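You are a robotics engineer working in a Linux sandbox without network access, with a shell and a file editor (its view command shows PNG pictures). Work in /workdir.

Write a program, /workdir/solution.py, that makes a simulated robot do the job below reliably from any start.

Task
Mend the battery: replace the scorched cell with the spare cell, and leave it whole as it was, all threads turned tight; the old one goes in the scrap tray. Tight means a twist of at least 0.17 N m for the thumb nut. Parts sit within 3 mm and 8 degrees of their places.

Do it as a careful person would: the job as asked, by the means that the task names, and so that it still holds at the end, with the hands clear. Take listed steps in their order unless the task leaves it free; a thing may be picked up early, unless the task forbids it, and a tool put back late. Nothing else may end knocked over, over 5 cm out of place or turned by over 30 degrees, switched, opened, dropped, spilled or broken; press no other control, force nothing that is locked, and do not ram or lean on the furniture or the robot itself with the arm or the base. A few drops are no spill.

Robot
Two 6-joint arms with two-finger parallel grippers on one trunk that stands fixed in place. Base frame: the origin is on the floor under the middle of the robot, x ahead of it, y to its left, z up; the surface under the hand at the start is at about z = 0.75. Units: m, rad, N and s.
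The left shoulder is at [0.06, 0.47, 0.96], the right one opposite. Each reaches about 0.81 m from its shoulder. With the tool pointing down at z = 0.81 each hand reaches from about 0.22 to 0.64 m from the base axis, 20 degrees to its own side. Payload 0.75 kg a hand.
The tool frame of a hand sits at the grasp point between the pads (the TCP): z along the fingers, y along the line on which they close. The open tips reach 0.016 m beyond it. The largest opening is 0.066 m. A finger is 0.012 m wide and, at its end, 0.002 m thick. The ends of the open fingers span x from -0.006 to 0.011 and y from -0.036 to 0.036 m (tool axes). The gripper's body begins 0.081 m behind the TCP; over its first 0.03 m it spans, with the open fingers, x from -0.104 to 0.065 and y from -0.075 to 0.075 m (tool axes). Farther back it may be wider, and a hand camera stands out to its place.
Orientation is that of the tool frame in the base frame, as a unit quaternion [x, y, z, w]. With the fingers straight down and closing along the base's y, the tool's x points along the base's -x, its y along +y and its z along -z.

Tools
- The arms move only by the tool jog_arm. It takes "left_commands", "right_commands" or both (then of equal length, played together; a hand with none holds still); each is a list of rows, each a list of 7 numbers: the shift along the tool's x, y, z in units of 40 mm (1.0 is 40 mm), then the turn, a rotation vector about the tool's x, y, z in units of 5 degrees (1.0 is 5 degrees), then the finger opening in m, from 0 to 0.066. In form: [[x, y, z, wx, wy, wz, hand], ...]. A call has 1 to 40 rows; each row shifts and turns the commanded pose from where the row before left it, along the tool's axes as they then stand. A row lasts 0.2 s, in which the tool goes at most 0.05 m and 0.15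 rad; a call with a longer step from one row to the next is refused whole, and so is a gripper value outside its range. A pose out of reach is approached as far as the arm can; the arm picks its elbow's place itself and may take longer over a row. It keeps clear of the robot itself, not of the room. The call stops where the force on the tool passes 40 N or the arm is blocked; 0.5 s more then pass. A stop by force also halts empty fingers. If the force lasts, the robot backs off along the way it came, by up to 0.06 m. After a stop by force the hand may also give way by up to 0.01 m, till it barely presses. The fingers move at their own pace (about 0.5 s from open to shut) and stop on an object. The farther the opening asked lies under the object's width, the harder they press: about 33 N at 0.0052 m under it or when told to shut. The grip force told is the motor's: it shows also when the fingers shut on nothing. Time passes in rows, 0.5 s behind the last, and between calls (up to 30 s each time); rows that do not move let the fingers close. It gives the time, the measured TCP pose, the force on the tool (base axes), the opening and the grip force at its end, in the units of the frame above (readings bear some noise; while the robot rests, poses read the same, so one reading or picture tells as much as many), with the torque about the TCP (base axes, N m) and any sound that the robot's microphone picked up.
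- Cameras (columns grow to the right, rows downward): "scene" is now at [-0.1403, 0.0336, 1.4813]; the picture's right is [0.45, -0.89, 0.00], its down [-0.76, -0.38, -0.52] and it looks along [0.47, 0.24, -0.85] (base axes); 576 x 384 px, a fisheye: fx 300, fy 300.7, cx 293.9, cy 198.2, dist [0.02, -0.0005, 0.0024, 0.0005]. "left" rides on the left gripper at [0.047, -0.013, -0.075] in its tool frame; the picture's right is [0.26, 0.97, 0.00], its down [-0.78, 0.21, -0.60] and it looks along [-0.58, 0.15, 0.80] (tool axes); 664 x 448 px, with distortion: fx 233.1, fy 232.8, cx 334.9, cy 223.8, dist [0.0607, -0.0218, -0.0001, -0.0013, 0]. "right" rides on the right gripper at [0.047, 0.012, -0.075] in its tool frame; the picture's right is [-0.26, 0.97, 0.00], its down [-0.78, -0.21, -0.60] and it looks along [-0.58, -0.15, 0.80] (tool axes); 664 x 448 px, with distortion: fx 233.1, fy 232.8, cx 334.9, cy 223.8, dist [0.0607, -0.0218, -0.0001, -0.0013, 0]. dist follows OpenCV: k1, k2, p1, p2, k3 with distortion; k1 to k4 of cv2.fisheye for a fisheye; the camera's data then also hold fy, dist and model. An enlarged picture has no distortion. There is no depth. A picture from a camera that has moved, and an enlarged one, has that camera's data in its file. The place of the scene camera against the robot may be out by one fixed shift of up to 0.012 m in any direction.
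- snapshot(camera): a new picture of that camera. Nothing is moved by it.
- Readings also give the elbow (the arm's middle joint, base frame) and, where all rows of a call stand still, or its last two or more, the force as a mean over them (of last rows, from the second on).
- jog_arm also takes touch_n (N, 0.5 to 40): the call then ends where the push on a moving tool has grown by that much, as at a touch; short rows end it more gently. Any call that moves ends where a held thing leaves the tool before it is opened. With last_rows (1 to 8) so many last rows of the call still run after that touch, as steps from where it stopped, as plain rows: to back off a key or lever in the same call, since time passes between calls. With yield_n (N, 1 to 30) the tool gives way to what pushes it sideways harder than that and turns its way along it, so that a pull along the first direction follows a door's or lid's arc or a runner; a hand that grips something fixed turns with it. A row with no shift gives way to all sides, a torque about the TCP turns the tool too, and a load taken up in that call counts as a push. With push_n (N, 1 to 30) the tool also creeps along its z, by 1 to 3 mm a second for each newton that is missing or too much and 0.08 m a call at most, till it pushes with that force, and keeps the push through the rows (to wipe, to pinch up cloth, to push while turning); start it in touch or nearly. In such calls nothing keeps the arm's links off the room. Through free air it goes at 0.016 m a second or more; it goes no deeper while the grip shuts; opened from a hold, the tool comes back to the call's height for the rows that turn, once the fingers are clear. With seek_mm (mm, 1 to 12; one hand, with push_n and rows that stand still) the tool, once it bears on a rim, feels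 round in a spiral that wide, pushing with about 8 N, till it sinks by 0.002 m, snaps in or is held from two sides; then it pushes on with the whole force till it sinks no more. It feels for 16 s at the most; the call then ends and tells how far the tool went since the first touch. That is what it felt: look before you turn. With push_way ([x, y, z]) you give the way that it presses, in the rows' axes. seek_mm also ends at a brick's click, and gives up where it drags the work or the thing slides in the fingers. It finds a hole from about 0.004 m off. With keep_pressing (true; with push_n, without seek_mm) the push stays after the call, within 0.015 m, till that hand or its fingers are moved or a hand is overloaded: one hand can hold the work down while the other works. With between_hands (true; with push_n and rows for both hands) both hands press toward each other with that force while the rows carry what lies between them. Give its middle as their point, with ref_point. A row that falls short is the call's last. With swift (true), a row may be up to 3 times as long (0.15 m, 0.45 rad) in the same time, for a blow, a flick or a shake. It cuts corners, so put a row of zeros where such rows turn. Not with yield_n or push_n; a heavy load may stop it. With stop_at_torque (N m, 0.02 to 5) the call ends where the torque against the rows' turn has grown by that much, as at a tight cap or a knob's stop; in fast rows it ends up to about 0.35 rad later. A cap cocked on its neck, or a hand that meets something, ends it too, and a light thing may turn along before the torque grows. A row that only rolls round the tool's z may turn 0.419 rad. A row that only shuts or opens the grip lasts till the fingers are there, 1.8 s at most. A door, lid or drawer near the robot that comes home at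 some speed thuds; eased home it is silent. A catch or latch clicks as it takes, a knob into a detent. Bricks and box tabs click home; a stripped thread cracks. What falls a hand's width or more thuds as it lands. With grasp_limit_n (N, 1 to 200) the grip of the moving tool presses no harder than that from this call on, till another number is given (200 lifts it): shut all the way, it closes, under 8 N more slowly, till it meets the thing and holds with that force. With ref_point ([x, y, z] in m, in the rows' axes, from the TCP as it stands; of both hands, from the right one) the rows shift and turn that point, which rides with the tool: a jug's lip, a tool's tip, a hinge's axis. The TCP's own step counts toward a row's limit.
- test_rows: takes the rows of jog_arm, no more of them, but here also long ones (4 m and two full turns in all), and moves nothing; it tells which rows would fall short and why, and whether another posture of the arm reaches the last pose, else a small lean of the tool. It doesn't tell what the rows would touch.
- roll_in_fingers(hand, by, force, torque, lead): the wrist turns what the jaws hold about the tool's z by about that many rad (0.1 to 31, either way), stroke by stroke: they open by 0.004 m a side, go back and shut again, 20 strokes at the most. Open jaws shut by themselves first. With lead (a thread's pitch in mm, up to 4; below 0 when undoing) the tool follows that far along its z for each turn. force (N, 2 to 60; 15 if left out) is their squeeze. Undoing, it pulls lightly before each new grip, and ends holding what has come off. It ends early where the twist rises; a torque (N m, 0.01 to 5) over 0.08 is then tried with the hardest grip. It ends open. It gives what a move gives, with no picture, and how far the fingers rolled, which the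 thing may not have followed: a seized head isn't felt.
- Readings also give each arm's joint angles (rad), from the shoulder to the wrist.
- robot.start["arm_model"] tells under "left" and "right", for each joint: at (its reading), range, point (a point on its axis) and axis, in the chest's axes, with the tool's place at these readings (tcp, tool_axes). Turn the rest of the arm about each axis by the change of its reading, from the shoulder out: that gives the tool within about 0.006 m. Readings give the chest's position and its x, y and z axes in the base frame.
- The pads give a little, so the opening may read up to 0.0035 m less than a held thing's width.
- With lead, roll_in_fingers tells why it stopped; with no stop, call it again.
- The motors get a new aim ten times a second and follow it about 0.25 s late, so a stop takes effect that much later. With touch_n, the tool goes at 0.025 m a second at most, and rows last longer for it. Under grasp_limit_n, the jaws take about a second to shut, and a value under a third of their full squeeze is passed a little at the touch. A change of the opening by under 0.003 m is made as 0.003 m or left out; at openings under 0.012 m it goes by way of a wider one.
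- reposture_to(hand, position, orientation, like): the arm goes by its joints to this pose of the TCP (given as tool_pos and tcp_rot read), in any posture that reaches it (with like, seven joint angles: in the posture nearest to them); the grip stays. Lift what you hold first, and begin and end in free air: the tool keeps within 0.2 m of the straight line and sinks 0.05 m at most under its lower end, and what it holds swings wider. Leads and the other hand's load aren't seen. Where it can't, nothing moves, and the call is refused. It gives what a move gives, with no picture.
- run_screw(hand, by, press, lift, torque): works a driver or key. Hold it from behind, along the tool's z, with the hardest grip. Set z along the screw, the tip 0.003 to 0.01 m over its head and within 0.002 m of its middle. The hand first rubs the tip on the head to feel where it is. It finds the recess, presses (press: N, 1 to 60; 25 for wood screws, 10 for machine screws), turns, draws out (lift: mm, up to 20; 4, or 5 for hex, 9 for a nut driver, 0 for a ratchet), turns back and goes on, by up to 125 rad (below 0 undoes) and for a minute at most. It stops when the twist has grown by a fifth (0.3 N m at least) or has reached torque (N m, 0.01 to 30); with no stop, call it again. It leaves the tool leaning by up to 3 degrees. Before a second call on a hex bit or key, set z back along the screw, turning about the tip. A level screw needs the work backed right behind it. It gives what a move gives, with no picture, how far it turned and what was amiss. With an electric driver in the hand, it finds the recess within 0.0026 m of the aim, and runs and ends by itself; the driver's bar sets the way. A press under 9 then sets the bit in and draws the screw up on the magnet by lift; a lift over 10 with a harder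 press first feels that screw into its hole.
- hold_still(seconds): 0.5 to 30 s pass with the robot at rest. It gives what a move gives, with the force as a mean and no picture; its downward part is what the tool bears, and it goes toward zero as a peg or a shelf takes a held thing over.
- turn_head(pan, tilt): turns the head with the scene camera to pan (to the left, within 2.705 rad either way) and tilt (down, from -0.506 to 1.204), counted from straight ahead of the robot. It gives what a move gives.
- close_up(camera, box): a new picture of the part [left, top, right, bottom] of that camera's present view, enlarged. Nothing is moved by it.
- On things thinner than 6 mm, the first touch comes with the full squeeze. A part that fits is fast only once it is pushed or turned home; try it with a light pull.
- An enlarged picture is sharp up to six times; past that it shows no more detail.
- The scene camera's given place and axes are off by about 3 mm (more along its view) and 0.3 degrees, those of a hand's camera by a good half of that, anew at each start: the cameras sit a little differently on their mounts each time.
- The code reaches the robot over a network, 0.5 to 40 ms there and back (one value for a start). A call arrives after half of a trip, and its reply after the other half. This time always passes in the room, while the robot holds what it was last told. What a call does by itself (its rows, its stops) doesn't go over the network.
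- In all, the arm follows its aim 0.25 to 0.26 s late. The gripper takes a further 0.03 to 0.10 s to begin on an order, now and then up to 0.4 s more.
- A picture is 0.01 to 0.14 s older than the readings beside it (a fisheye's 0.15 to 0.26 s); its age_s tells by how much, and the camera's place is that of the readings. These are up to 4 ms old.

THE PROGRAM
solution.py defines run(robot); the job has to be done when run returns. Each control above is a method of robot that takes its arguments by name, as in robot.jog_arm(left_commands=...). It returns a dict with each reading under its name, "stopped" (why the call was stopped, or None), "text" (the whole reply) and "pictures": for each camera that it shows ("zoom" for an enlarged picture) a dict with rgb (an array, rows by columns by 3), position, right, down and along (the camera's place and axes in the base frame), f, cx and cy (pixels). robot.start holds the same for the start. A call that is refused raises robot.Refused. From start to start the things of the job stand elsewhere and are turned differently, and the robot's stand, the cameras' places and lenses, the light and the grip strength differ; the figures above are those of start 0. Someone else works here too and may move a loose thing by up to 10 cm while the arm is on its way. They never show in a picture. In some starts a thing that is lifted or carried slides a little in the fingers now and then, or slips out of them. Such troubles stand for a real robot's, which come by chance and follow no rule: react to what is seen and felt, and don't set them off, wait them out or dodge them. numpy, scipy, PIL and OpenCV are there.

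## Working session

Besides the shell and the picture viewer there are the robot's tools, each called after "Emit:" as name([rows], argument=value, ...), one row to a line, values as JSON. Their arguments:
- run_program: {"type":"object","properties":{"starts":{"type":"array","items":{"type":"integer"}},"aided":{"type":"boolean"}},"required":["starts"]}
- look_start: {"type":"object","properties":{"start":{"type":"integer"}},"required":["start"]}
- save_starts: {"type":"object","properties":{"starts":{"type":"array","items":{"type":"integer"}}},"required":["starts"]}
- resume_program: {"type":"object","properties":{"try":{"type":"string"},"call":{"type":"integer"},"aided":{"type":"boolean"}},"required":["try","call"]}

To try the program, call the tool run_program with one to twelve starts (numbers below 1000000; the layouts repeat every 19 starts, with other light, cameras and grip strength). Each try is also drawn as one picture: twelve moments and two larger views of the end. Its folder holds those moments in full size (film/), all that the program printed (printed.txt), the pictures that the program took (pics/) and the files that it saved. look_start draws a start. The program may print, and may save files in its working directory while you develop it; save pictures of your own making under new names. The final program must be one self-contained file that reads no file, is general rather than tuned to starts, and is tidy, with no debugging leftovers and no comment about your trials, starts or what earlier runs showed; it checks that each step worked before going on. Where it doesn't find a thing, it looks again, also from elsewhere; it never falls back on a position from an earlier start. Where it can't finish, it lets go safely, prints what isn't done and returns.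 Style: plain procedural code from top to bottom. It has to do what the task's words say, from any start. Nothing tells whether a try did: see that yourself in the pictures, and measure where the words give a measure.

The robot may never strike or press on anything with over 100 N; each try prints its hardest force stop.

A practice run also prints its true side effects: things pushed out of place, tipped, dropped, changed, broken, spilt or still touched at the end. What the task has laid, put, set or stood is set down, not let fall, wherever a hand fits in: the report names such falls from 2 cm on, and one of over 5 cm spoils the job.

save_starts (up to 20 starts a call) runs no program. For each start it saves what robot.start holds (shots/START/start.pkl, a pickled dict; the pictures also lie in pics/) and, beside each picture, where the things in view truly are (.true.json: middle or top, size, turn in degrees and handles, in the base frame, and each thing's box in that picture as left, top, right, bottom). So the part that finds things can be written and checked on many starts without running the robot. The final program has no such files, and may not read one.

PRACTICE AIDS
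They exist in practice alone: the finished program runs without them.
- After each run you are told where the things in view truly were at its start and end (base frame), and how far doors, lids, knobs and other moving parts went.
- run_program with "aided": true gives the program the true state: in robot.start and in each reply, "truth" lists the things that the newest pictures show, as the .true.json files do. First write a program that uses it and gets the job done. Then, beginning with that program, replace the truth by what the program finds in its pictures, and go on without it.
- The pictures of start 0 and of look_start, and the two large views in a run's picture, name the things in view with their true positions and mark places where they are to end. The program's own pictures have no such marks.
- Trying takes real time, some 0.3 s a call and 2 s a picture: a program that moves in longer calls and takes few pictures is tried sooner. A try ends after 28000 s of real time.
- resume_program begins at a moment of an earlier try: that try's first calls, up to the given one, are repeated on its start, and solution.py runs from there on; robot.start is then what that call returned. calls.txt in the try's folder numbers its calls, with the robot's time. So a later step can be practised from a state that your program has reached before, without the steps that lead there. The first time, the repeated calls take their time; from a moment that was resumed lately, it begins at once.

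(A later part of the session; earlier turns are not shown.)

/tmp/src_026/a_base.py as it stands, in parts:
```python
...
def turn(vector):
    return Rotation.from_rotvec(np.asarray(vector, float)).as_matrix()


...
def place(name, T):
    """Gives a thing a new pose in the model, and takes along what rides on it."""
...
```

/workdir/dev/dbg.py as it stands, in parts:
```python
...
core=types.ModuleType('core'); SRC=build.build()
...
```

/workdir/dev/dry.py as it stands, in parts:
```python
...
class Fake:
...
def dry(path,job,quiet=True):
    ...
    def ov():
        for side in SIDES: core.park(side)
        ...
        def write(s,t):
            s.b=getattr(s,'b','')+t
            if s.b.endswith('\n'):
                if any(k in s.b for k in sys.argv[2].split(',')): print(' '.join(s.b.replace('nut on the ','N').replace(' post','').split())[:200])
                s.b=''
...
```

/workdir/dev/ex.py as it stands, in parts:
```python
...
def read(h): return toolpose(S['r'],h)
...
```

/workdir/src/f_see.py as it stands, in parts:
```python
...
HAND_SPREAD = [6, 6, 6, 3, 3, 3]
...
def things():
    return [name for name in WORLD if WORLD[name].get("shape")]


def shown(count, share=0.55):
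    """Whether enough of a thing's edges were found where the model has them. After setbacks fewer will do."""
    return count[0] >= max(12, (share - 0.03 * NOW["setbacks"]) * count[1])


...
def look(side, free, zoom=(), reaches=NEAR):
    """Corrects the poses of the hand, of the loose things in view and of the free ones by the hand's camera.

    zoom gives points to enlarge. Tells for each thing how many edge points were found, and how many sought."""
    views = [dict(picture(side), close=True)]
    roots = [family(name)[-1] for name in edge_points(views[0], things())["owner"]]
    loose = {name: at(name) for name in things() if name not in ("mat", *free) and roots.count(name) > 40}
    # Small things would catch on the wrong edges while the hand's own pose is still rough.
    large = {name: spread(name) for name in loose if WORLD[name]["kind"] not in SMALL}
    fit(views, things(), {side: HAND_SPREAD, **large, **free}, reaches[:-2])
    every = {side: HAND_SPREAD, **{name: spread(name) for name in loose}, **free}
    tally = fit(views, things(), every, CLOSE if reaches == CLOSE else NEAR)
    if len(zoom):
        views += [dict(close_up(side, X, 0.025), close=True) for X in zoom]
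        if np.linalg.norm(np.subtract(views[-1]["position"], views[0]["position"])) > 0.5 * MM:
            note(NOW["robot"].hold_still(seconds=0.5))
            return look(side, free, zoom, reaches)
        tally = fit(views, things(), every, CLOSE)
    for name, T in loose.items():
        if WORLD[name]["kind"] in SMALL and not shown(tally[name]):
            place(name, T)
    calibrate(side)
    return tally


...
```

```bash
cd /workdir && cat src/i_handle.py src/j_nuts.py
```

```text
# ---------------------------------------------------------------- taking and setting down

# For each kind of thing and its seat in the pack: how deep it goes in, how closely it is aimed,
# and how far beside and above the seat it may seem to be once it is down.
FITS = {"nut": A([0.3, 0.8, 1.2, 2]) * MM, "lid": A([STUD_TOP - POST_TOP, 1, 6, 3]) * MM,
        "cell": A([SLOT_TOP - SLOT_FLOOR, 0.6, 6, 6]) * MM}


def check(side, name, reaches=NEAR, zoom=(), free=None):
    """Measures a thing and the hand anew by the hand's camera, and makes sure that the thing is there."""
    tally = look(side, {name: free or spread(name)}, zoom, reaches)
    if not shown(np.sum([tally[other] for other in riders(name)], 0)):
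        raise Mishap(f"the {name} is not where it was thought to be")
    return tally


def check_all(side, name, reaches):
    """Checks a thing, and that none of the loose things in view has been moved."""
    tally = check(side, name, reaches)
    for other in things():
        found, sought = np.sum([tally[rider] for rider in riders(other)], 0)
        if not WORLD[other]["on"] and sought > 40 and found < 0.3 * sought and NOW["setbacks"] < 3:
            raise Mishap(f"the {other} has been moved")


def feet(name):
    """The points of a thing that have to meet their places."""
    if WORLD[name]["kind"] == "lid":
        return carry(at(name), A([[0, y, 8] for y in POSTS]) * MM)
    lower = -round(at(name)[2, 2]) * 26 if WORLD[name]["kind"] == "cell" else 0
    return carry(at(name), [[0, 0, lower * MM]])


def reach(side, name, hold):
    """Brings the open fingers round a thing; hold is the hand's pose on it."""
    park(OTHER[side])
    ARMS[side]["gap"] = OPEN
    travel(side, above(at(name) @ hold, 0.04))
    check_all(side, name, FAR)
    ARMS[side]["gap"] = OPENING[WORLD[name]["kind"]]
    for _ in range(3):
        move(side, above(at(name) @ hold, 0.035))
        check(side, name)
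        if np.linalg.norm(between(at(side), at(name) @ hold)[:2]) < 0.003:
            break
    move(side, above(at(name) @ hold, 0.03), at(name) @ hold, pace=0.008)
    check(side, name, CLOSE, [at(name)[:3, 3]])
    settle(side, at(name) @ hold)
    rest(side)


def holding(side, name):
    return ARMS[side]["gap"] == 0 and -0.004 < NOW[side + "_finger_gap"] - WIDTH[WORLD[name]["kind"]] < 0.002


def grasp(side, name):
    grip(side, 0)
    if not holding(side, name):
        raise Mishap(f"the {side} hand did not get hold of the {name}")


def check_held(side, name, reaches=NEAR, zoom=()):
    if not holding(side, name):
        raise Mishap(f"the {name} slipped out")
    check(side, name, reaches, zoom, STILL_IN_HAND if reaches == CLOSE else IN_HAND)


def lift(way, name):
    WORLD[name].update(on=way[0], way=way)
    middle = (inv(at(way[0])) @ at(name))[1, 3]
    place(name, nudge(at(name), np.r_[-middle * at(way[0])[:3, 1], 0, 0, 0]))
    move(way[0], above(at(way[0]), 0.04), pace=0.008, touching=True)
    check_held(way[0], name, zoom=feet(name))


def set_down(side, name, base, seat):
    """Lowers a held thing till it rests; seat is its pose there, seen from the base."""
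    def hand(height):
        return above(at(base) @ seat, height) @ inv(at(name)) @ at(side)

    def beside():
        return np.linalg.norm((carry(at(base) @ seat @ inv(at(name)), feet(name)) - feet(name))[:, :2], axis=1).max()

    def height():
        return (at(name) - at(base) @ seat)[2, 3]

    kind = WORLD[name]["kind"]
    depth, aim, slack, low = FITS[kind] if base == "holder" else (0, 3 * MM, 8 * MM, 9 * MM)
    travel(side, hand(depth + 0.02))
    check_all(side, name, NEAR)
    check_held(side, name, zoom=feet(name))
    for _ in range(12):
        for _ in range(3):
            for _ in range(5):
                move(side, hand(depth + 0.004), pace=0.01)
                if beside() < aim and height() > depth + 0.0015:
                    break
            check_held(side, name, CLOSE, feet(name))
            if beside() < 1.3 * aim:
                break
        for level in [*np.arange(depth - 0.005, 0.003, -0.01), -0.002]:
            move(side, hand(level), pace=0.004, touching=True)
            if height() > level + 0.004:
                break
        rest(side, 0.002)
        check_held(side, name, CLOSE, feet(name))
        if depth and kind != "lid" and abs(height() - depth) < 0.005:
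            # It stands on the slot's rim or on the stud, which tells its distance better than a picture does.
            ray = feet(name)[0] - camera_pose(NOW[side + " view"])[:3, 3]
            place(name, nudge(at(name), np.r_[ray * (depth - height()) / ray[2], 0, 0, 0]))
        if height() < low and beside() < slack or depth and kind == "nut" and not comes_off(side, name):
            return
        move(side, above(at(side), depth + 0.007 - height()), pace=0.008, touching=True)
    raise Mishap(f"the {name} does not go down into its place")


def release(side, name):
    """Lets go of a thing and makes sure that it stays."""
    seat = inv(at("holder")) @ at(name)
    grip(side, OPENING[WORLD[name]["kind"]])
    move(side, above(at(side), 0.04), pace=0.01)
    check(side, name, FAR if spread(name) == LYING else NEAR, [at(name)[:3, 3]])
    if WORLD[name]["on"]:
        risen = (at(name) - at("holder") @ seat)[2, 3]
        place(name, at("holder") @ seat)
        if risen > 2.5 * MM:
            raise Mishap(f"the {name} is not down in its place")


def bring(name, goals):
    """Takes a thing to one of its goals, from hand to hand by way of the mat where it must.

    It rests there in the end, and the hand that still holds it is given."""
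    for _ in range(5):
        way, hold, base, seat, last = plan(name, goals())
        side = way[0]
        WORLD[name]["failed"].append(way)
        if WORLD[name]["on"] != side:
            reach(side, name, hold)
            grasp(side, name)
            lift(way, name)
        set_down(side, name, base, seat)
        WORLD[name]["failed"].pop()
        WORLD[name]["on"] = base if base == "holder" else None
        place(name, at(base) @ seat)
        if last:
            return side
        release(side, name)
    raise Mishap(f"the {name} did not get to its place")


# ---------------------------------------------------------------- turning the nuts

THREAD, PITCH = 5.1 * MM, 1 * MM
TIGHT = 0.32  # N m as the wrist reads it: the 0.17 asked for, the wrist's own friction, and a margin
ON_THE_STUD = [3, 3, 3, 2, 2, 0.01]
DANGLING = [3, 3, 3, 1, 1, 1]


def sweep(side, name, tilt, first, last, step=0.41, **options):
    """Takes the hand round the nut from one yaw to another. Tells whether it got there."""
    if not tilt:
        return roll(side, last - first, step, **options)
    yaws = np.linspace(first, last, int(abs(last - first) / min(step, 0.12)) + 2)[1:]
    holds = ARMS[side]["gap"] == 0
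    # Going round in a cone tends to walk the pack away, so the hand leans back to where the nut belongs.
    back = (NOW["home"] @ inv(at("holder")) @ at(name) - at(name))[:2, 3]
    T = nudge(at(name), np.r_[holds * np.clip(0.15 * back, -1.5 * MM, 1.5 * MM), 0, 0, 0, 0])
    return move(side, *[nut_hand(T, yaw, tilt) for yaw in yaws], touching=holds, **options)


def on_its_stud(name, height):
    return at("holder") @ in_pack(NUTS[name], COVER_TOP + height / MM)


def off_its_seat(name):
    """How far a nut is beside its stud's axis, and how high over the cover."""
    x, y, z = carry(inv(on_its_stud(name, 0)), at(name)[:3, 3])
    return np.hypot(x, y), z


def take_anew(side, name, tilt, first, last):
    """Lets go of the nut, goes back round it and grips it again."""
    grip(side, OPENING["nut"])
    sweep(side, name, tilt, first, last)
    check(side, name, CLOSE, [at(name)[:3, 3]])
    place(name, on_its_stud(name, off_its_seat(name)[1]))
    T = nut_hand(at(name), last, tilt)
    if tilt or np.any(np.abs(between(at(side), T)) > np.repeat([1.5 * MM, 3 * DEG], 3)):
        settle(side, T, across=1)
        rest(side)
    grasp(side, name)


def comes_off(side, name):
    """Draws lightly at the held nut. Tells whether it leaves the stud, rather than take the pack along."""
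    start, pack = at(side), at("holder")
    WORLD[name]["on"] = side
    move(side, above(start, 0.008), pace=0.004, touching=True)
    best_guess(dict(picture(side), close=True), "holder", [pack, at(side) @ inv(start) @ pack], NEAR, DANGLING)
    off = off_its_seat(name)[1] > THREAD + 2.5 * MM
    place("holder", pack)
    if not off:
        move(side, start, touching=True)
        WORLD[name]["on"] = "holder"
    return off


def unscrew(name):
    """Turns a nut off its thread and lifts it."""
    side, tilt, low, high = turning_room(name, at(name))
    rise = (high - low) / (2 * np.pi) * PITCH
    reach(side, name, inv(at(name)) @ nut_hand(at(name), low, tilt))
    grasp(side, name)
    for risen in np.arange(off_its_seat(name)[1] + rise, 2 * THREAD, rise):
        sweep(side, name, tilt, low, high)
        place(name, on_its_stud(name, min(off_its_seat(name)[1] + rise, THREAD)))
        if tilt or risen > THREAD - PITCH:
            check(side, name, NEAR, [at(name)[:3, 3]], ON_THE_STUD)
            if (risen > THREAD + 0.4 * PITCH or off_its_seat(name)[0] > 1.5 * MM) and comes_off(side, name):
                return lift((side, tilt), name)
            place(name, on_its_stud(name, min(off_its_seat(name)[1], THREAD)))
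        take_anew(side, name, tilt, high, low)
    raise Mishap(f"the {name} does not come off")


def twist(side, tilt):
    """The torque with which the hand tightens."""
    return -(NOW[side + "_wrist_torque"] @ reading(side)[:3, 2]) / np.cos(tilt)


def yaw_of(side, near):
    """The hand's yaw, within half a turn of near."""
    return near + heading(about_z(-near) @ np.cross(at(side)[:3, 1], UP))


def tighten(side, name):
    """Turns a nut that the hand holds on its stud down and tight."""
    _, tilt, low, high = turning_room(name, at(name))
    yaw = yaw_of(side, (low + high) / 2)
    for _ in range(int(2 * THREAD / PITCH * 2 * np.pi / (high - low))):
        height, fall = off_its_seat(name)[1], (yaw - low) / (2 * np.pi) * PITCH
        step = 0.41 if height - fall > 1.2 * PITCH else 0.14
        free = sweep(side, name, tilt, yaw, low, step, stop_at_torque=0.13)
        yaw = low if free else yaw_of(side, (low + high) / 2)
        place(name, on_its_stud(name, max(height - fall, 0)))
        while not free and yaw > low and twist(side, tilt) < TIGHT:
            sweep(side, name, tilt, yaw, yaw - 5 * DEG)
            yaw -= 5 * DEG
        if twist(side, tilt) > TIGHT:
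            break
        if height > THREAD - 0.5 * PITCH:
            check(side, name, NEAR, [at(name)[:3, 3]], ON_THE_STUD)
            if off_its_seat(name)[0] > 1.5 * MM and comes_off(side, name):
                lift((side, tilt), name)
                raise Mishap(f"the {name} did not take the thread")
            place(name, on_its_stud(name, off_its_seat(name)[1]))
        take_anew(side, name, tilt, yaw, high)
        yaw = high
    tight = twist(side, tilt) > TIGHT
    place(name, on_its_stud(name, 0))
    release(side, name)
    if not tight:
        raise Mishap(f"the {name} did not get tight")
```

```bash
cd /workdir && cat src/b_shapes.py src/d_arm.py src/e_room.py
```

```text
# ---------------------------------------------------------------- shapes of the things (mm)

def prism(colour, hx, hy, z0, z1, r=0.0, x=0.0, y=0.0, edges="tbs"):
    """An upright block with rounded corners. edges: whether its top, bottom and sides are sought."""
    steps = 8 if r >= 3 else 4 if r else 0
    ring = []
    for k, (sx, sy) in enumerate([(1, 1), (-1, 1), (-1, -1), (1, -1)]):
        for a in np.linspace(0, np.pi / 2, steps + 1) + k * np.pi / 2:
            ring.append([x + sx * (hx - r) + r * np.cos(a), y + sy * (hy - r) + r * np.sin(a)])
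    ring = A(ring) * MM
    ring = ring[np.linalg.norm(np.roll(ring, -1, 0) - ring, axis=1) > 1e-6]
    side = np.roll(ring, -1, 0) - ring
    length = np.linalg.norm(side, axis=1)
    along = np.c_[unit(side), np.zeros(len(ring))]
    normals = np.r_[np.cross(along, UP), [UP, -UP]]
    ends = np.cumsum(length)
    count = int(ends[-1] / np.clip(ends[-1] / 48, 1 * MM, 4 * MM))
    way = (np.arange(count) + 0.5) * ends[-1] / count
    k = np.searchsorted(ends, way)
    rim = ring[k] + along[k, :2] * (way - ends[k] + length[k])[:, None]
    levels = [z for z, name in ((z1, "t"), (z0, "b")) if name in edges]
    return dict(colour=colour, ring=ring, normals=normals, z=(z0 * MM, z1 * MM), r=r * MM, sides="s" in edges,
                limits=np.r_[np.sum(normals[:-2, :2] * ring, 1), z1 * MM, -z0 * MM],
                middle=A([x, y, (z0 + z1) / 2]) * MM, half=A([hx, hy, (z1 - z0) / 2]) * MM,
                points=np.concatenate([np.zeros((0, 3))] + [np.c_[rim, np.full(count, z * MM)] for z in levels]),
                tangents=np.tile(along[k], (len(levels), 1)))


def disc(colour, r, z0, z1, x=0.0, y=0.0, edges="tbs"):
    return prism(colour, r, r, z0, z1, r, x, y, edges)


TABLE_TOP, MAT_TOP = 0.75, 0.756
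SLOTS = (57, 19, -19, -57)
POSTS = (88, -88)
CELLS = ("first cell", "second cell", "third cell", "fourth cell")
NUTS = {"nut on the red post": POSTS[0], "nut on the black post": POSTS[1]}
SLOT_FLOOR, SLOT_TOP, POST_TOP, COVER_TOP, STUD_TOP = 9.7, 37.9, 75, 85, 91
CELL_LENGTH, CELL_RADIUS = 65, 9
SMALL = ("cell", "nut")  # the kinds of things that are small and glossy

MAT = [prism("teal", 74.8, 199.8, -6, 0, 2), disc("black", 14, 0, 14, -10, 165),
       disc("hole", 10, 14, 14.05, -10, 165, edges="")]
# The sides of the holder's steel plate mirror the mat.
HOLDER = [prism("teal", 41.4, 109.4, 0, 7.6, edges=""), prism("any", 41.4, 109.4, 7.6, 7.7, edges="t"),
          prism("blue", 20, 97.9, 7.7, SLOT_TOP, 3, edges="ts"),
          disc("red", 6.9, SLOT_TOP, POST_TOP, y=POSTS[0]), disc("black", 6.9, SLOT_TOP, POST_TOP, y=POSTS[1])]
HOLDER += [disc("hole", 3, POST_TOP, STUD_TOP, y=y, edges="") for y in POSTS]
HOLDER += [prism(("red", "black")[k % 2], 0.05, 15, 18, 33.8, x=-20.05, y=y) for k, y in enumerate(SLOTS)]
HOLDER += [disc("black", 9.7, SLOT_TOP, SLOT_TOP + 0.05, y=y, edges="t") for y in SLOTS]
BOARD = [prism("green", 15, 98, 0, 2), prism("yellow", 7.9, 12.7, 2, 22.1)]
BOARD += [disc("any", 2.6, 22.1, 22.15, y=y, edges="t") for y in (6, -6)]
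BOARD += [prism("any", 7, 1.25, 22.1, 22.15, y=y, edges="t") for y in (11.6, -11.6)]
COVER = [prism("blue", 21.9, 100.8, 0.2, 7.9, 4), prism("black", 9.5, 14.6, 7.9, 7.95, edges="t")]
NUT = [disc("black", 8.5, 0, 4), disc("black", 12.33, 4, 12.75)]
TRAY = [prism("red", 62, 42, 0, 4, 6, edges="")]
TRAY += [prism("red", 58, 1.5, 4, 28, y=y, edges="t") for y in (43.5, -43.5)]
TRAY += [prism("red", 1.5, 38, 4, 28, x=x, edges="t") for x in (63.5, -63.5)]
TRAY += [disc("hole", 6, 4, 28, x, y, edges="") for x in (59, -59) for y in (39, -39)]
# What the hands keep out of, seen from the mat: the leaflet beyond its end and the bench gear behind it.
SURROUNDINGS = [prism("any", 160, 250, -6, 270, x=10, y=-469), prism("any", 150, 700, -6, 90, x=350)]
PLATFORM = [prism("any", 200, 700, 0, 835, x=-22)]  # the robot's own, in the base frame


def cell_shape(scorched=False):
    """A cell about its middle, with its plus end towards z."""
    body, band, button = ("brown", "brown", "white") if scorched else ("green", "red", "any")
    return [disc(body, CELL_RADIUS, -32.3, 25.7), disc(band, CELL_RADIUS, 25.7, 31.6),
            disc(button, 4.3, 31.6, 32.4, edges="t"), disc("any", CELL_RADIUS - 0.1, -32.4, -32.3, edges="")]


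# ---------------------------------------------------------------- the arms

SIDES = ("right", "left")
OTHER = {"right": "left", "left": "right"}
SHOULDER = {"left": A([0.06, 0.47, 0.96]), "right": A([0.06, -0.47, 0.96])}
UPPER_ARM, FOREARM, HAND = 0.30594, 0.3, 0.1997
LOWEST = A([-120, -40, 34, -125, 16, -169]) * DEG
HIGHEST = A([120, 76, 150, 125, 119, 169]) * DEG
OPEN = 0.066
YAWS = np.arange(-180, 180, 15) * DEG


def tool(point, yaw, tilt=0.0, pad=(0, 0, 0)):
    """The hand over a point, with pad (mm, its own axes) on it. It leans towards yaw, its camera's far side."""
    R = about_z(yaw) @ about_y(np.pi + tilt)
    return pose(point - R @ pad * MM, R)


def forward(side, q):
    upper = about_z(q[0]) @ about_y(q[1])
    fore = upper @ about_y(q[2])
    R = fore @ about_z(q[3]) @ about_y(q[4]) @ about_z(q[5])
    return pose(SHOULDER[side] + UPPER_ARM * upper[:, 2] + FOREARM * fore[:, 2] + HAND * R[:, 2], R)


def joints(side, T):
    w = T[:3, 3] - HAND * T[:3, 2] - SHOULDER[side]
    elbow = np.arccos(np.clip((w @ w - UPPER_ARM ** 2 - FOREARM ** 2) / (2 * UPPER_ARM * FOREARM), -1, 1))
    lean = np.arctan2(np.hypot(*w[:2]), w[2]) - np.arctan2(np.sin(elbow), UPPER_ARM / FOREARM + np.cos(elbow))
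    M = (about_z(heading(w)) @ about_y(lean + elbow)).T @ T[:3, :3]
    return A([heading(w), lean, elbow, heading(M[:, 2]), np.arccos(min(M[2, 2], 1)), np.arctan2(M[2, 1], -M[2, 0])])


def true_pose(side, q):
    """Where the hand truly is at these joint readings."""
    return nudge(forward(side, q + ARMS[side]["offsets"]), ARMS[side]["error"])


def joints_for(side, T):
    """The joint readings at which the hand truly is at T."""
    return joints(side, nudge(T, -ARMS[side]["error"])) - ARMS[side]["offsets"]


def in_reach(side, T):
    q = joints_for(side, T)
    return np.all((LOWEST < q) & (q < HIGHEST))


def reading(side):
    return pose(NOW[side + "_tool_pos"], Rotation.from_quat(NOW[side + "_tcp_rot"]).as_matrix())


def note(reply):
    NOW.update(reply)
    for side in SIDES:
        place(side, true_pose(side, joints(side, reading(side))))


def calibrate(side):
    """Takes the hand's pose in the model as true, and finds the joint offsets that best explain all such poses."""
    arm, q = ARMS[side], joints(side, reading(side))
    slope = A([between(reading(side), forward(side, q + 1e-6 * e)) / 1e-6 for e in np.eye(6)]).T
    equations = np.c_[slope, np.eye(6, 3), between(reading(side), at(side))]
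    arm["seen"][tuple(np.round(q / (20 * DEG)))] = equations / np.repeat([1 * MM, 0.3 * DEG], 3)[:, None]
    every = np.concatenate([*arm["seen"].values(), np.eye(9, 10) / np.repeat([2 * DEG, 8 * MM], [6, 3])[:, None]])
    arm["offsets"] = np.linalg.lstsq(every[:, :9], every[:, 9], rcond=None)[0][:6]
    arm["error"] = between(forward(side, q + arm["offsets"]), at(side))


def lag(side, q, way):
    """How far each joint stays from its command while it turns in the given way: sag and friction."""
    out = UPPER_ARM * np.sin(q[1]) + FOREARM * np.sin(q[1] + q[2])
    friction = A([0.13, 0.35 + 1.75 * out, 0.3, 0.1, 0.17, 0.1])
    return ARMS[side]["bias"] + (A([0, 3 * out - 0.85, 0, 0, 0, 0]) - way * friction) * DEG


def play(side, rows, **options):
    """Plays rows and one at rest. Tells whether they ran to their end."""
    rows = [[*map(float, row), float(ARMS[side]["gap"])] for row in rows + [np.zeros(6)]]
    for first in range(0, len(rows), 40):
        note(NOW["robot"].jog_arm(**{side + "_commands": rows[first:first + 40]}, **options))
        if NOW["stopped"]:
            ARMS[side]["aim"] = reading(side)
            return False
    return True


def rows_to(side, q, way):
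    """The rows that bring the joints to q when they turn in the given way."""
    T0, T = ARMS[side]["aim"], forward(side, q - lag(side, q, way))
    ARMS[side]["aim"] = T
    shift, spin = T[:3, 3] - T0[:3, 3], turn_of(T0[:3, :3].T @ T[:3, :3])
    count = int(max(np.linalg.norm(shift) / 0.048, np.linalg.norm(spin) / 0.147)) + 1
    return [np.r_[shift @ T0[:3, :3] @ turn(spin * k / count) / 0.04, spin / (5 * DEG)] / count for k in range(count)]


def line(side, q0, q1, pace):
    """Joint angles along the straight line from q0 to q1, the wrist rolling within its range."""
    T0, T1 = forward(side, q0), forward(side, q1)
    shift, spin = T1[:3, 3] - T0[:3, 3], np.cross(T0[:3, 2], T1[:3, 2])
    spin = unit(spin) * np.arctan2(np.linalg.norm(spin), T0[:3, 2] @ T1[:3, 2])
    count = int(max(np.linalg.norm(shift) / pace, np.hypot(np.linalg.norm(spin), q1[5] - q0[5]) / 0.125)) + 1
    return [np.r_[joints(side, pose(T0[:3, 3] + s * shift, turn(s * spin) @ T0[:3, :3]))[:5],
                  q0[5] + s * (q1[5] - q0[5])] for s in np.arange(1, count + 1) / count]


def path(side, goals, pace):
    steps = [joints(side, reading(side))]
    for goal in goals:
        steps += line(side, steps[-1], joints_for(side, goal), pace)
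    return steps


def move(side, *goals, pace=0.025, touching=False, **options):
    """Takes the hand through the goals, making up for the joints' lag, which it learns in free air."""
    steps = path(side, goals, pace)
    rows, way = [], np.zeros(6)
    for before, q in zip(steps, steps[1:]):
        way = np.clip(way + (q - before) / (0.1 * DEG), -1, 1)
        rows += rows_to(side, q, way)
    done = play(side, rows, **options)
    if done and np.linalg.norm(between(reading(side), forward(side, steps[-1]))[:3]) > 0.022:
        q = joints(side, reading(side))
        ARMS[side]["aim"] = forward(side, q - lag(side, q, 0))
        raise Mishap(f"the {side} arm fell short")
    if done and not touching:
        ARMS[side]["bias"] += np.clip(0.4 * (joints(side, reading(side)) - steps[-1]), -0.5 * DEG, 0.5 * DEG)
    return done


def settle(side, T, across=0.7, along=1.5, tries=6):
    """Moves to T till the hand is within so many mm of it, across and along the upright."""
    for _ in range(tries):
        miss = between(at(side), T)
        if np.hypot(*miss[:2]) < across * MM and abs(miss[2]) < along * MM and np.linalg.norm(miss[3:]) < 0.8 * DEG:
            break
        move(side, T, pace=0.01)


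def rest(side, down=0.0):
    """Takes the strain off the joints, so that they stay where they are or only lean down by so much."""
    play(side, rows_to(side, joints_for(side, above(at(side), -down)), 0))


def roll(side, angle, step=0.41, **options):
    """Rolls the hand, which points down, about itself: anticlockwise from above."""
    count = int(abs(angle) / step) + 1
    ARMS[side]["aim"] = ARMS[side]["aim"] @ pose(R=about_z(-angle))
    return play(side, [A([0, 0, 0, 0, 0, -angle / count / (5 * DEG)])] * count, **options)


def grip(side, gap):
    ARMS[side]["gap"] = gap
    play(side, [])
    return NOW[side + "_finger_gap"]


# ---------------------------------------------------------------- keeping clear

# Cross sections (z, x from, x to, y from, y to) in mm: a finger from its inner face, and the parts of the body.
FINGER = [(16, -3, 10, 0, 3), (-8, -10, 15, 0, 13), (-25, -16, 25, 0, 22), (-45, -20, 31, 0, 27), (-81, -20, 25, 0, 27)]
BODY = [[(-81, -35, 35, -75, 75), (-112, -35, 35, -75, 75)], [(-81, -104, 65, -28, 28), (-140, -104, 40, -28, 28)],
        [(-63, 35, 60, -25, 25), (-81, 35, 60, -25, 25)], [(-112, -40, 40, -40, 40), (-230, -40, 40, -40, 40)]]
MARGINS = A([[-80, -25, 0], [12, 9, 4]]) * MM  # the room that the hand needs, by the place along it


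def skin(sections, spacing):
    """Points on the surface through these cross sections."""
    points = []
    for first, last in zip(A(sections, float), A(sections[1:], float)):
        for z, x0, x1, y0, y1 in np.linspace(first, last, int(abs(last[0] - first[0]) / spacing) + 2):
            xs, ys = (np.linspace(a, b, int((b - a) / spacing) + 2) for a, b in ((x0, x1), (y0, y1)))
            points += [(x, y, z) for x in xs for y in ys if z == sections[0][0] or x in (x0, x1) or y in (y0, y1)]
    return A(points) * MM


FINGER_SKIN = skin(FINGER, 9)
BODY_SKIN = np.concatenate([skin(part, 18) for part in BODY])


def fingers(gap):
    one = FINGER_SKIN + [0, gap / 2, 0]
    return np.r_[one, one * [1, -1, 1]]


def outline(name):
    """Points on a thing and on what rides on it, in its own frame."""
    points = [np.zeros((0, 3))]
    for other in riders(name):
        for piece in WORLD[other].get("shape", []):
            rim = piece["points"][::2, :2]
            heights = np.linspace(*piece["z"], int(piece["half"][2] / (5 * MM)) + 2)
            points += [carry(inv(at(name)) @ at(other), np.c_[rim, np.full(len(rim), z)]) for z in heights]
    return np.concatenate(points)


def distance(X, skip=()):
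    """How near each point comes to the things that stand about or to the space under them."""
    nearest = np.full(len(X), 1.0)
    low, high = X.min(0), X.max(0)
    for name, thing in WORLD.items():
        if name in skip or family(name)[-1] in SIDES:
            continue
        for piece in thing.get("shape", []) + thing.get("solid", []):
            middle = carry(thing["T"], piece["middle"])
            if piece["half"].min() < 0.1 * MM or \
                    np.linalg.norm(middle - np.clip(middle, low, high)) > np.linalg.norm(piece["half"]) + 0.04:
                continue
            out = np.abs((X - middle) @ thing["T"][:3, :3]) - piece["half"]
            if abs(thing["T"][2, 2]) > 0.99:
                out[X[:, 2] < middle[2], 2] = 0
            flat = np.linalg.norm(np.maximum(out[:, :2] + piece["r"], 0), axis=1) - piece["r"]
            nearest = np.minimum(nearest, np.hypot(np.maximum(flat, 0), np.maximum(out[:, 2], 0)))
    return nearest


def room(X, skip=()):
    return min(distance(X, skip).min(), X[:, 2].min() - TABLE_TOP)


def crowding(side, T, gap, skip=()):
    """How hemmed in the hand is at T, the things to skip aside; infinite if it has no room or does not reach."""
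    if not in_reach(side, T) or joints_for(side, above(T, 0.04))[2] < 22 * DEG:
        return np.inf
    points = np.r_[BODY_SKIN, fingers(gap)]
    X = carry(above(T, 0.003), points)
    spare = np.minimum(distance(X, skip), X[:, 2] - TABLE_TOP) - np.interp(points[:, 2], *MARGINS)
    return 0.005 / (spare[points[:, 2] < -0.01].min() + 0.002) if spare.min() > 0 else np.inf


def strain(side, T):
    """How awkward a pose is for an arm: a leaning hand, a stretched elbow, a straight or twisted wrist."""
    q = joints_for(side, T)
    if not np.all((LOWEST < q) & (q < HIGHEST)):
        return np.inf
    return (np.arccos(min(-T[2, 2], 1)) / (30 * DEG) + max(0, 55 - q[2] / DEG) / 15 + max(0, 30 - q[4] / DEG) / 15
            + (q[3] ** 2 + q[5] ** 2) / 6)


def travel(side, goal):
    """Takes the hand up, over and down to the goal, no higher than it and its load need."""
    X = np.r_[BODY_SKIN, fingers(NOW[side + "_finger_gap"]), fingers(ARMS[side]["gap"]), outline(side)]
    for height in np.arange(0, 0.32, 0.02):
        level = min(at(side)[2, 3], goal[2, 3]) + height
        tops = [pose([*T[:2, 3], max(level, T[2, 3])], T[:3, :3]) for T in (at(side), goal)]
        tops = [drawn_in(side, T) for T in tops]
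        steps = line(side, joints_for(side, tops[0]), joints_for(side, tops[1]), 0.015)
        if all(room(carry(true_pose(side, q), X)) > 0.018 for q in steps):
            if not move(side, tops[0], tops[0], tops[1], tops[1], goal):
                raise Mishap(f"the {side} arm was stopped on its way: {NOW['stopped']}")
            return
    raise RuntimeError(f"the {side} hand has no free way")


def drawn_in(side, T):
    """T, brought towards the shoulder if the arm would be stretched out there."""
    while joints_for(side, T)[2] < 22 * DEG:
        T = pose(T[:3, 3] + 0.005 * unit((SHOULDER[side] - T[:3, 3]) * [1, 1, 0]), T[:3, :3])
    return T


def parked(side, swing=35 * DEG):
    yaw = swing if side == "right" else -swing
    return tool(SHOULDER[side] + about_z(yaw) @ [0.24, 0, 0.13], yaw)


def park(side):
    if np.linalg.norm(at(side)[:3, 3] - parked(side)[:3, 3]) > 0.03:
        travel(side, parked(side))
```

```bash
cd /workdir && cat src/c_fit.py; cat /tmp/dry1.sh; cat dev/t18.py | head -70
```

```text
# ---------------------------------------------------------------- laying the model over a picture

COLOURS = ["any", "blue", "teal", "green", "yellow", "red", "black", "brown", "white"]


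def ramp(v, low, high):
    return np.clip((v - low) / (high - low), 0, 1)


def colour_maps(rgb):
    """How much each pixel looks like each of COLOURS, from 0 to 1."""
    hue, sat, val = cv2.split(cv2.cvtColor(rgb / np.float32(255), cv2.COLOR_RGB2HSV))
    sat = sat * val / (val + 0.04)

    def near(middle, full, none):
        return ramp(np.abs((hue - middle + 180) % 360 - 180), none, full)

    black = ramp(val, 0.42, 0.3) * ramp(sat * val, 0.13, 0.07)
    return np.stack([0 * hue,
                     near(217, 16, 28) * ramp(sat, 0.35, 0.55),
                     near(167, 13, 22) * ramp(sat, 0.17, 0.28),
                     near(126, 22, 34) * ramp(sat, 0.25, 0.4),
                     near(52, 12, 22) * ramp(sat, 0.4, 0.6),
                     near(2, 14, 26) * ramp(sat, 0.3, 0.5) * ramp(val, 0.12, 0.22),
                     black,
                     np.maximum(black, near(29, 9, 16) * ramp(sat, 0.14, 0.24) * ramp(val, 0.7, 0.6)),
                     ramp(val, 0.35, 0.5) * ramp(sat, 0.3, 0.18)], -1)


def pixels(view, C):
    """Pixels of points given in the camera's frame."""
    depth = np.maximum(C[..., 2], 1e-4)
    x, y = C[..., 0] / depth, C[..., 1] / depth
    r2 = x * x + y * y
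    if view.get("model") == "fisheye":
        r = np.sqrt(r2) + 1e-12
        a = np.arctan(r)
        s = a * (1 + sum(k * a ** (2 * i + 2) for i, k in enumerate(view["dist"]))) / r
        x, y = x * s, y * s
    elif view.get("model") == "radial":
        k1, k2, p1, p2, k3 = view["dist"]
        r2 = np.minimum(r2, 3.3)
        s = 1 + k1 * r2 + k2 * r2 ** 2 + k3 * r2 ** 3
        x, y = x * s + 2 * p1 * x * y + p2 * (r2 + 2 * x * x), y * s + p1 * (r2 + 2 * y * y) + 2 * p2 * x * y
    return np.stack([view["f"] * x + view["cx"], view.get("fy", view["f"]) * y + view["cy"]], -1)


def camera_pose(view):
    return at(view["node"]) @ view["mount"]


def project(view, X):
    return pixels(view, carry(inv(camera_pose(view)), X))


def cast(names, eye, rays):
    """What the rays meet first: its distance, its colour and its number among all pieces."""
    depth = np.full(len(rays), 9.0)
    colour = np.zeros(len(rays), int)
    which = np.full(len(rays), -1)
    number = -1
    for name in names:
        back = inv(at(name))
        o, d = carry(back, eye), rays @ back[:3, :3].T
        for piece in WORLD[name]["shape"]:
            number += 1
            to = piece["middle"] - o
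            near = np.flatnonzero(to @ to - (d @ to) ** 2 < piece["half"] @ piece["half"])
            slope = d[near] @ piece["normals"].T + 1e-12
            s = (piece["limits"] - piece["normals"] @ o) / slope
            first = np.where(slope < 0, s, -9).max(1)
            hit = (first < np.where(slope > 0, s, 9).min(1)) & (first > 0) & (first < depth[near])
            depth[near[hit]] = first[hit]
            colour[near[hit]] = COLOURS.index(piece["colour"]) if piece["colour"] in COLOURS else -1
            which[near[hit]] = number
    return depth, colour, which


def edge_points(view, used):
    """Points on the edges of the used things that this view should show, with the colours beside them."""
    names = [n for n in WORLD if WORLD[n].get("shape")]
    C = camera_pose(view)
    eye = C[:3, 3]
    X, along, owner, own = [np.zeros((0, 3))], [np.zeros((0, 3))], [], []
    number = -1
    for name in names:
        T = at(name)
        o = carry(inv(T), eye)
        for piece in WORLD[name]["shape"]:
            number += 1
            if name not in used:
                continue
            points, tangents = piece["points"], piece["tangents"]
            if piece["sides"]:
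                facing = piece["normals"][:-2] @ o > piece["limits"][:-2]
                z0, z1 = piece["z"]
                count = max(2, int((z1 - z0) / (2 * MM)))
                heights = z0 + (np.arange(count) + 0.5) * (z1 - z0) / count
                for corner in piece["ring"][facing != np.roll(facing, 1)]:
                    points = np.r_[points, np.c_[np.tile(corner, (count, 1)), heights]]
                    tangents = np.r_[tangents, np.tile(UP, (count, 1))]
            X.append(carry(T, points))
            along.append(tangents @ T[:3, :3].T)
            owner += [name] * len(points)
            own += [number] * len(points)
    X, along, owner, own = np.concatenate(X), np.concatenate(along), A(owner), A(own)
    local = carry(inv(C), X)
    u = pixels(view, local)
    height, width = view["rgb"].shape[:2]
    keep = (local[:, 2] > 0.01) & (u.min(1) > 4) & (u[:, 0] < width - 5) & (u[:, 1] < height - 5)
    keep &= np.linalg.norm(np.cross(unit(X - eye), along), axis=1) > 0.2
    if "free" in view:
        keep[keep] = view["free"][u[keep, 1].astype(int), u[keep, 0].astype(int)] > 0
    X, along, owner, own, u = X[keep], along[keep], owner[keep], own[keep], u[keep]
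    far = np.linalg.norm(X - eye, axis=1)
    across = unit(np.cross(X - eye, along))
    scale = np.linalg.norm(project(view, X + 1e-4 * across) - u, axis=1) / 1e-4
    grain = np.maximum(1, scale * 0.3 * MM)
    aside = across * (np.sqrt(grain) / scale)[:, None]
    rays = np.concatenate([unit(X + k * aside - eye) for k in (-2.5, -0.4, 0.4, 2.5)])
    depth, colour, which = (v.reshape(4, -1) for v in cast(names, eye, rays))
    glossy = A([WORLD[name]["kind"] in SMALL and view["close"] for name in owner], bool)
    keep = (colour[0] == colour[1]) & (colour[2] == colour[3]) & (colour[1] != colour[2]) & (colour.min(0) >= 0)
    keep &= ((which[1] == own) | (which[2] == own)) & (np.maximum(depth[1], depth[2]) > far - 2 * MM)
    keep &= (which[1] == own) | (depth[1] > far - 2 * MM)
    keep &= (which[2] == own) | (depth[2] > far - 2 * MM)
    return dict(X=X[keep], along=along[keep], across=across[keep], owner=owner[keep], own=own[keep],
                before=colour[1, keep], after=colour[2, keep], grain=grain[keep], glossy=glossy[keep])


def find_edges(view, marks, reach):
    """Looks for each edge point within reach steps across its edge; gives the lines found."""
    X = marks["X"]
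    u = project(view, X)
    t = unit(project(view, X + 1e-4 * marks["along"]) - u)
    n = np.c_[-t[:, 1], t[:, 0]]
    n *= np.sign(np.sum(n * (project(view, X + 1e-4 * marks["across"]) - u), 1))[:, None]
    if not len(X):
        return dict(marks, u=u, n=n, found=np.zeros(0, bool))
    pace = np.sqrt(marks["grain"])[:, None]
    steps = np.arange(-reach - 4, reach + 5)
    grid = u[:, None] + steps[None, :, None] * (pace * n)[:, None]
    strip = sum(cv2.remap(view["rgb"], np.float32(grid + k * (pace * t)[:, None]), None, cv2.INTER_LINEAR,
                          borderMode=cv2.BORDER_REPLICATE) for k in (-1, 0, 1)) / 3
    maps, rows, size = colour_maps(strip), np.arange(len(X)), 2 * reach + 1

    def sides(values):
        return [sum(values[:, k + j:k + j + size] for j in range(3)) / 3 for k in (1, 5)]

    lead = maps[rows, :, marks["before"]] - maps[rows, :, marks["after"]]
    score = np.subtract(*sides(lead)) / ((marks["before"] > 0).astype(float) + (marks["after"] > 0))[:, None]
    # A colour in deep shade passes for black too; there the darker side is the black one.
    black, brown = COLOURS.index("black"), COLOURS.index("brown")
    darker = -np.subtract(*sides(np.log(strip.max(-1) + 10)))
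    for colour, blackness, sign in zip((marks["before"], marks["after"]), sides(maps[..., black]), (1, -1)):
        score = np.maximum(score, np.isin(colour, (black, brown))[:, None] * blackness * 0.9 * np.tanh(4 * sign * darker))
    # The rim of a glossy thing mirrors what lies beyond it; there the sharpest step is the edge.
    level = np.log(strip + 10)
    step = np.linalg.norm(1.5 * (level[:, 5:-3] - level[:, 3:-5]) - 0.5 * (level[:, 7:-1] - level[:, 1:-7]), axis=-1)
    score = np.where(marks["glossy"][:, None], 0.5 * np.maximum(score, 0) + 0.8 * step / (step + 0.06), score)
    best = np.argmax(score - 0.25 * np.abs(steps[4:-4]) / max(reach, 4), 1)
    found = score[rows, best] > 0.5
    for _ in range(2):
        part = strip[rows[:, None], best[:, None] + np.arange(1, 8)]
        first, last = part[:, :2].mean(1), part[:, -2:].mean(1)
        contrast = np.sum((last - first) ** 2, 1) + 1e-6
        share = np.sum((part[:, 1:-1] - first[:, None]) * (last - first)[:, None], 2) / contrast[:, None]
        fine = np.clip(2.5 - share.sum(1), -2, 2)
        shift = best - reach + fine
        best = np.clip(np.round(best + fine).astype(int), 0, size - 1)
    return dict(marks, u=u + shift[:, None] * pace * n, n=n, found=found & (contrast > np.where(marks["glossy"], 5, 10) ** 2))


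def slopes(view, lines, free):
    """How far each edge point misses its line, in grains, and how that changes as the free things move."""
    X = np.zeros((len(lines["owner"]), 3))
    for name in set(lines["owner"]):
        mine = lines["owner"] == name
        X[mine] = carry(at(name), lines["local"][mine])
    u, n = project(view, X), lines["n"] / lines["grain"][:, None]
    miss = np.sum((u - lines["u"]) * n, 1)
    g = np.stack([np.sum((project(view, X + 1e-5 * e) - u) * n, 1) / 1e-5 for e in np.eye(3)], 1)
    J = np.zeros((len(X), 6 * len(free)))
    for k, name in enumerate(free):
        sign = np.isin(lines["owner"], riders(name)) - float(name in family(view["node"]))
        J[:, 6 * k:6 * k + 6] = sign[:, None] * np.c_[g, np.cross(X - at(name)[:3, 3], g)]
    return miss, J


def fit(views, used, free, reaches=(12, 6, 3, 3)):
    """Moves the free things till the edges of the used ones lie where the views show them.

    free gives each one's spread: three in mm and three in degrees, in the axes of what carries it.
    Gives, for each used thing, how many of its edge points were found in place and how many were sought."""
    def carrier(name):
        return at(WORLD[name]["on"]) if WORLD[name].get("on") else np.eye(4)

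    first = {name: inv(carrier(name)) @ at(name) for name in free}
    for reach in reaches:
        every = []
        for view in views:
            lines = find_edges(view, edge_points(view, used), reach)
            lines["local"] = np.zeros_like(lines["X"])
            for name in set(lines["owner"]):
                mine = lines["owner"] == name
                lines["local"][mine] = carry(inv(at(name)), lines["X"][mine])
            every.append(lines)
        for width in np.geomspace(reach, max(reach / 5, 0.7), 5):
            H, b = np.zeros((6 * len(free),) * 2), np.zeros(6 * len(free))
            for view, lines in zip(views, every):
                lines["miss"], J = slopes(view, lines, free)
                w = lines["found"] / (1 + (lines["miss"] / width) ** 2) ** 2 / max(1, width) ** 2
                H += J.T @ (J * w[:, None])
                b -= J.T @ (w * lines["miss"])
            for k, (name, spread) in enumerate(free.items()):
                T0 = carrier(name) @ first[name]
                axes = np.kron(np.eye(2), carrier(name)[:3, :3])
                W = axes @ np.diag((A(spread) * np.repeat([MM, DEG], 3)) ** -2.0) @ axes.T
                H[6 * k:6 * k + 6, 6 * k:6 * k + 6] += W
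                b[6 * k:6 * k + 6] -= W @ between(T0, at(name))
            step = np.linalg.solve(H, b).reshape(-1, 6)
            for name, d in sorted(zip(free, step), key=lambda item: -len(family(item[0]))):
                place(name, nudge(at(name), d))
    tally = {}
    for name in used:
        good = sum(np.sum((l["owner"] == name) & l["found"] & (np.abs(l["miss"]) < 2)) for l in every)
        tally[name] = (int(good), int(sum(np.sum(l["owner"] == name) for l in every)))
    for view, lines in zip(views, every):
        view["lines"] = lines
    return tally


#!/bin/bash
cd /workdir; echo "$1: $(python dev/dry.py runs/$1/cp_found.pkl PLAN,PRINT 2>&1 | awk '/PLAN/{ if($4=="scorched"||$4=="spare") printf "%s-%s ", $4,$7; next} {print}' | tail -3 | tr '\n' ' ')"
import sys,glob,re,pickle; sys.path.insert(0,'/workdir/dev')
from refit import *
dbg.S['out']=open('/dev/null','w'); dbg.keep=lambda *a:0
F=core.fit
def variant(k,side,free,views,reaches):
    roots=[family(n)[-1] for n in edge_points(views[0],things())['owner']]
    loose=[n for n in things() if n not in('mat',*free) and roots.count(n)>40]
    small=[n for n in loose if WORLD[n]['kind'] in SMALL]
    every={side:HAND_SPREAD,**{n:spread(n) for n in loose},**free}
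    rest=[n for n in things() if n not in small]
    if k==0: return F(views,things(),every,reaches)
    if k==1:
        F(views,rest,{n:s for n,s in every.items() if n not in small},reaches[:-1]); return F(views,things(),every,NEAR)
    if k==2:
        F(views,rest,{side:HAND_SPREAD,**free},reaches[:-1]); return F(views,things(),every,NEAR)
    if k==3:
        F(views,rest,{n:s for n,s in every.items() if n not in small},reaches)
        if small: F(views,small,{n:spread(n) for n in small},NEAR)
        return F(views,things(),every,(3,))
R=[]
for run in sorted(glob.glob('/workdir/runs/02[67]_*'))[int(sys.argv[1])::2]:
    r=run.split('/')[-1]; L=open(run+'/out.txt').read().split('\n'); tgt=None; last=-9
    for i,l in enumerate(L):
        m=re.search(r'(REACH|SET_DOWN) (left|right) (nut on the \w+ post|\w+ cell|board)',l)
        if m: tgt=m[3]; pend=FAR if m[1]=='REACH' else NEAR
        m=re.search(r'look#(\d+)',l)
        if m and tgt and pend:
            d=get(r,int(m[1])); res=[]
            for k in range(4):
                set_world(d['before']); H=at('holder'); t=variant(k,d['tag'],{tgt:spread(tgt)},d['views'][:1],pend)
                sm=[t[n][0]/t[n][1] for n in t if WORLD[n]['kind'] in SMALL and not WORLD[n]['on'] and t[n][1]>40]
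                res.append([sum(c[0] for c in t.values())/sum(c[1] for c in t.values()),min(sm+[1]),np.linalg.norm(between(H,at('holder'))[:2])/MM,abs(between(H,at('holder'))[5])/DEG,t['mat'][0]/max(1,t['mat'][1])])
            R.append((r,int(m[1]),res)); pend=None
pickle.dump(R,open('/tmp/t18_%s.pkl'%sys.argv[1],'wb'))
```

```bash
cd /workdir && python - <<'E'
p='src/f_see.py'; s=open(p).read()
old=s[s.index("    # Small things would catch on the wrong edges"):s.index("    every = {side: HAND_SPREAD")]
new='''    small = [name for name in loose if WORLD[name]["kind"] in SMALL]
    # The hand comes first: while its pose is rough, the things beside would catch on the wrong edges.
    fit(views, [name for name in things() if name not in small], {side: HAND_SPREAD, **free}, reaches[:-1])
'''
s=s.replace(old,new)
s=s.replace('''    for name, T in loose.items():
        if WORLD[name]["kind"] in SMALL and not shown(tally[name]):
            place(name, T)
''','''    for name in small:
        if not shown(tally[name]):
            place(name, loose[name])
''')
open(p,'w').write(s)
E
sed -n '/^def look(/,/^def from_above/p' src/f_see.py; export OMP_NUM_THREADS=1; time /tmp/dry1.sh 027_start48; cat dev/dry.py | head -60
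```

```text
def look(side, free, zoom=(), reaches=NEAR):
    """Corrects the poses of the hand, of the loose things in view and of the free ones by the hand's camera.

    zoom gives points to enlarge. Tells for each thing how many edge points were found, and how many sought."""
    views = [dict(picture(side), close=True)]
    roots = [family(name)[-1] for name in edge_points(views[0], things())["owner"]]
    loose = {name: at(name) for name in things() if name not in ("mat", *free) and roots.count(name) > 40}
    small = [name for name in loose if WORLD[name]["kind"] in SMALL]
    # The hand comes first: while its pose is rough, the things beside would catch on the wrong edges.
    fit(views, [name for name in things() if name not in small], {side: HAND_SPREAD, **free}, reaches[:-1])
    every = {side: HAND_SPREAD, **{name: spread(name) for name in loose}, **free}
    tally = fit(views, things(), every, CLOSE if reaches == CLOSE else NEAR)
    if len(zoom):
        views += [dict(close_up(side, X, 0.025), close=True) for X in zoom]
        if np.linalg.norm(np.subtract(views[-1]["position"], views[0]["position"])) > 0.5 * MM:
            note(NOW["robot"].hold_still(seconds=0.5))
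            return look(side, free, zoom, reaches)
        tally = fit(views, things(), every, CLOSE)
    for name in small:
        if not shown(tally[name]):
            place(name, loose[name])
    calibrate(side)
    return tally


def from_above(view, z):
027_start48:   File "/workdir/dev/dbg.py", line 19, in __getattr__     f=getattr(s.r,n) AttributeError: 'Fake' object has no attribute 'snapshot' 
# dry run of the job's logic from a 'found' checkpoint: ideal arms, no pictures
import sys; sys.path.insert(0,'/workdir/dev')
from dbg import *
import dbg
class Fake:
    def __init__(s):
        s.T={h:reading(h) for h in SIDES}; s.gap={h:OPEN for h in SIDES}; s.t=0; s.turn={}
    def reply(s,stopped=None,tq=0):
        r=dict(stopped=stopped,time=s.t,text='')
        for h in SIDES:
            r.update({h+'_tool_pos':s.T[h][:3,3].copy(),h+'_tcp_rot':Rotation.from_matrix(s.T[h][:3,:3]).as_quat(),h+'_finger_gap':s.gap[h],h+'_contact_force':np.zeros(3),h+'_wrist_torque':-tq*s.T[h][:3,2]})
        return r
    def near(s,h): return min((n for n in things() if WORLD[n]['kind'] in WIDTH),key=lambda n:np.linalg.norm(at(n)[:3,3]-at(h)[:3,3]))
    def jog_arm(s,left_commands=None,right_commands=None,stop_at_torque=None,**k):
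        h='left' if left_commands else 'right'; tq=0; s.t+=0.5
        for r in left_commands or right_commands:
            r=A(r); assert np.linalg.norm(r[:3])*0.04<0.0501 and (np.linalg.norm(r[3:6])*5*DEG<0.1501 or abs(r[3])+abs(r[4])==0),r
            T0=s.T[h]; s.T[h]=T0@pose(r[:3]*0.04,turn(r[3:6]*5*DEG)); s.t+=0.2
            n=s.near(h); s.gap[h]=r[6] or WIDTH[WORLD[n]['kind']]-0.001
            if r[6]==0 and n in NUTS and WORLD[n]['on']=='holder':
                s.turn[n]=min(s.turn.get(n,0)+between(T0,s.T[h])[5],5.1*2*np.pi); tq=max(0,-s.turn[n]/DEG*0.011)
                if stop_at_torque and tq>stop_at_torque: return s.reply('torque',tq)
        return s.reply(None,tq)
def dry(path,job,quiet=True):
    restore(path); dbg.keep=lambda *a:0
    for h in SIDES:
        ARMS[h].update(aim=reading(h),error=np.zeros(6),bias=np.zeros(6),offsets=np.zeros(6),seen={})
    fake=Fake(); NOW['robot']=Spy.__new__(Spy); NOW['robot'].r=fake; core.lag=lambda *a:0; core.note(fake.reply())
    core.look=lambda side,*a,**k:{n:(100,100) for n in things()}
    def ov():
        for side in SIDES: core.park(side)
    core.overview=ov; core.survey=ov; NOW.setdefault('home',at('holder'))
    def fs(): ov(); WORLD['scorched cell']=dict(WORLD.pop(CELLS[2]),shape=core.cell_shape(True)); WORLD['spare cell']['seat']=core.in_slot(2)
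    core.find_scorched=fs; core.FITS['nut'][2]=0.008
    job(); return fake.t
if __name__=='__main__':
    class F:
        def write(s,t):
            s.b=getattr(s,'b','')+t
            if s.b.endswith('\n'):
                if any(k in s.b for k in sys.argv[2].split(',')): print(' '.join(s.b.replace('nut on the ','N').replace(' post','').split())[:200])
                s.b=''
        def flush(s): pass
    dbg.S['out']=F()
    def job():
        core.keep_room_for_the_lid()
        for n in NUTS: core.take_off(n)
        core.take_off_the_lid()
        core.find_scorched(); core.scrap_the_old_cell(); core.put_in('spare cell')
        core.put_in('board')
        for n in reversed(NUTS): core.put_on(n)
    print('time',dry(sys.argv[1],job),'calls',S['calls'],'cpu',time.process_time())
real	0m1.756s
user	0m1.691s
sys	0m0.050s
```

```bash
cd /workdir && python - <<'E'
p='dev/dry.py'; s=open(p).read()
s=s.replace("    def ov():\n","    def co(side,name):\n        off=fake.turn.get(name,0)>5.05*2*np.pi\n        if off: WORLD[name]['on']=side\n        return off\n    core.comes_off=co\n    def ov():\n")
open(p,'w').write(s)
E
export OMP_NUM_THREADS=1; time /tmp/dry1.sh 027_start48;  /tmp/dry1.sh 027_start74
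```

```text
027_start48: scorched-right scorched-left spare-left spare-right time 840.9000000000451 calls 347 cpu 19.535504851 
027_start74: scorched-right scorched-left spare-right time 864.1000000000489 calls 363 cpu 14.451330875 
real	0m19.700s
user	0m19.581s
sys	0m0.033s
```

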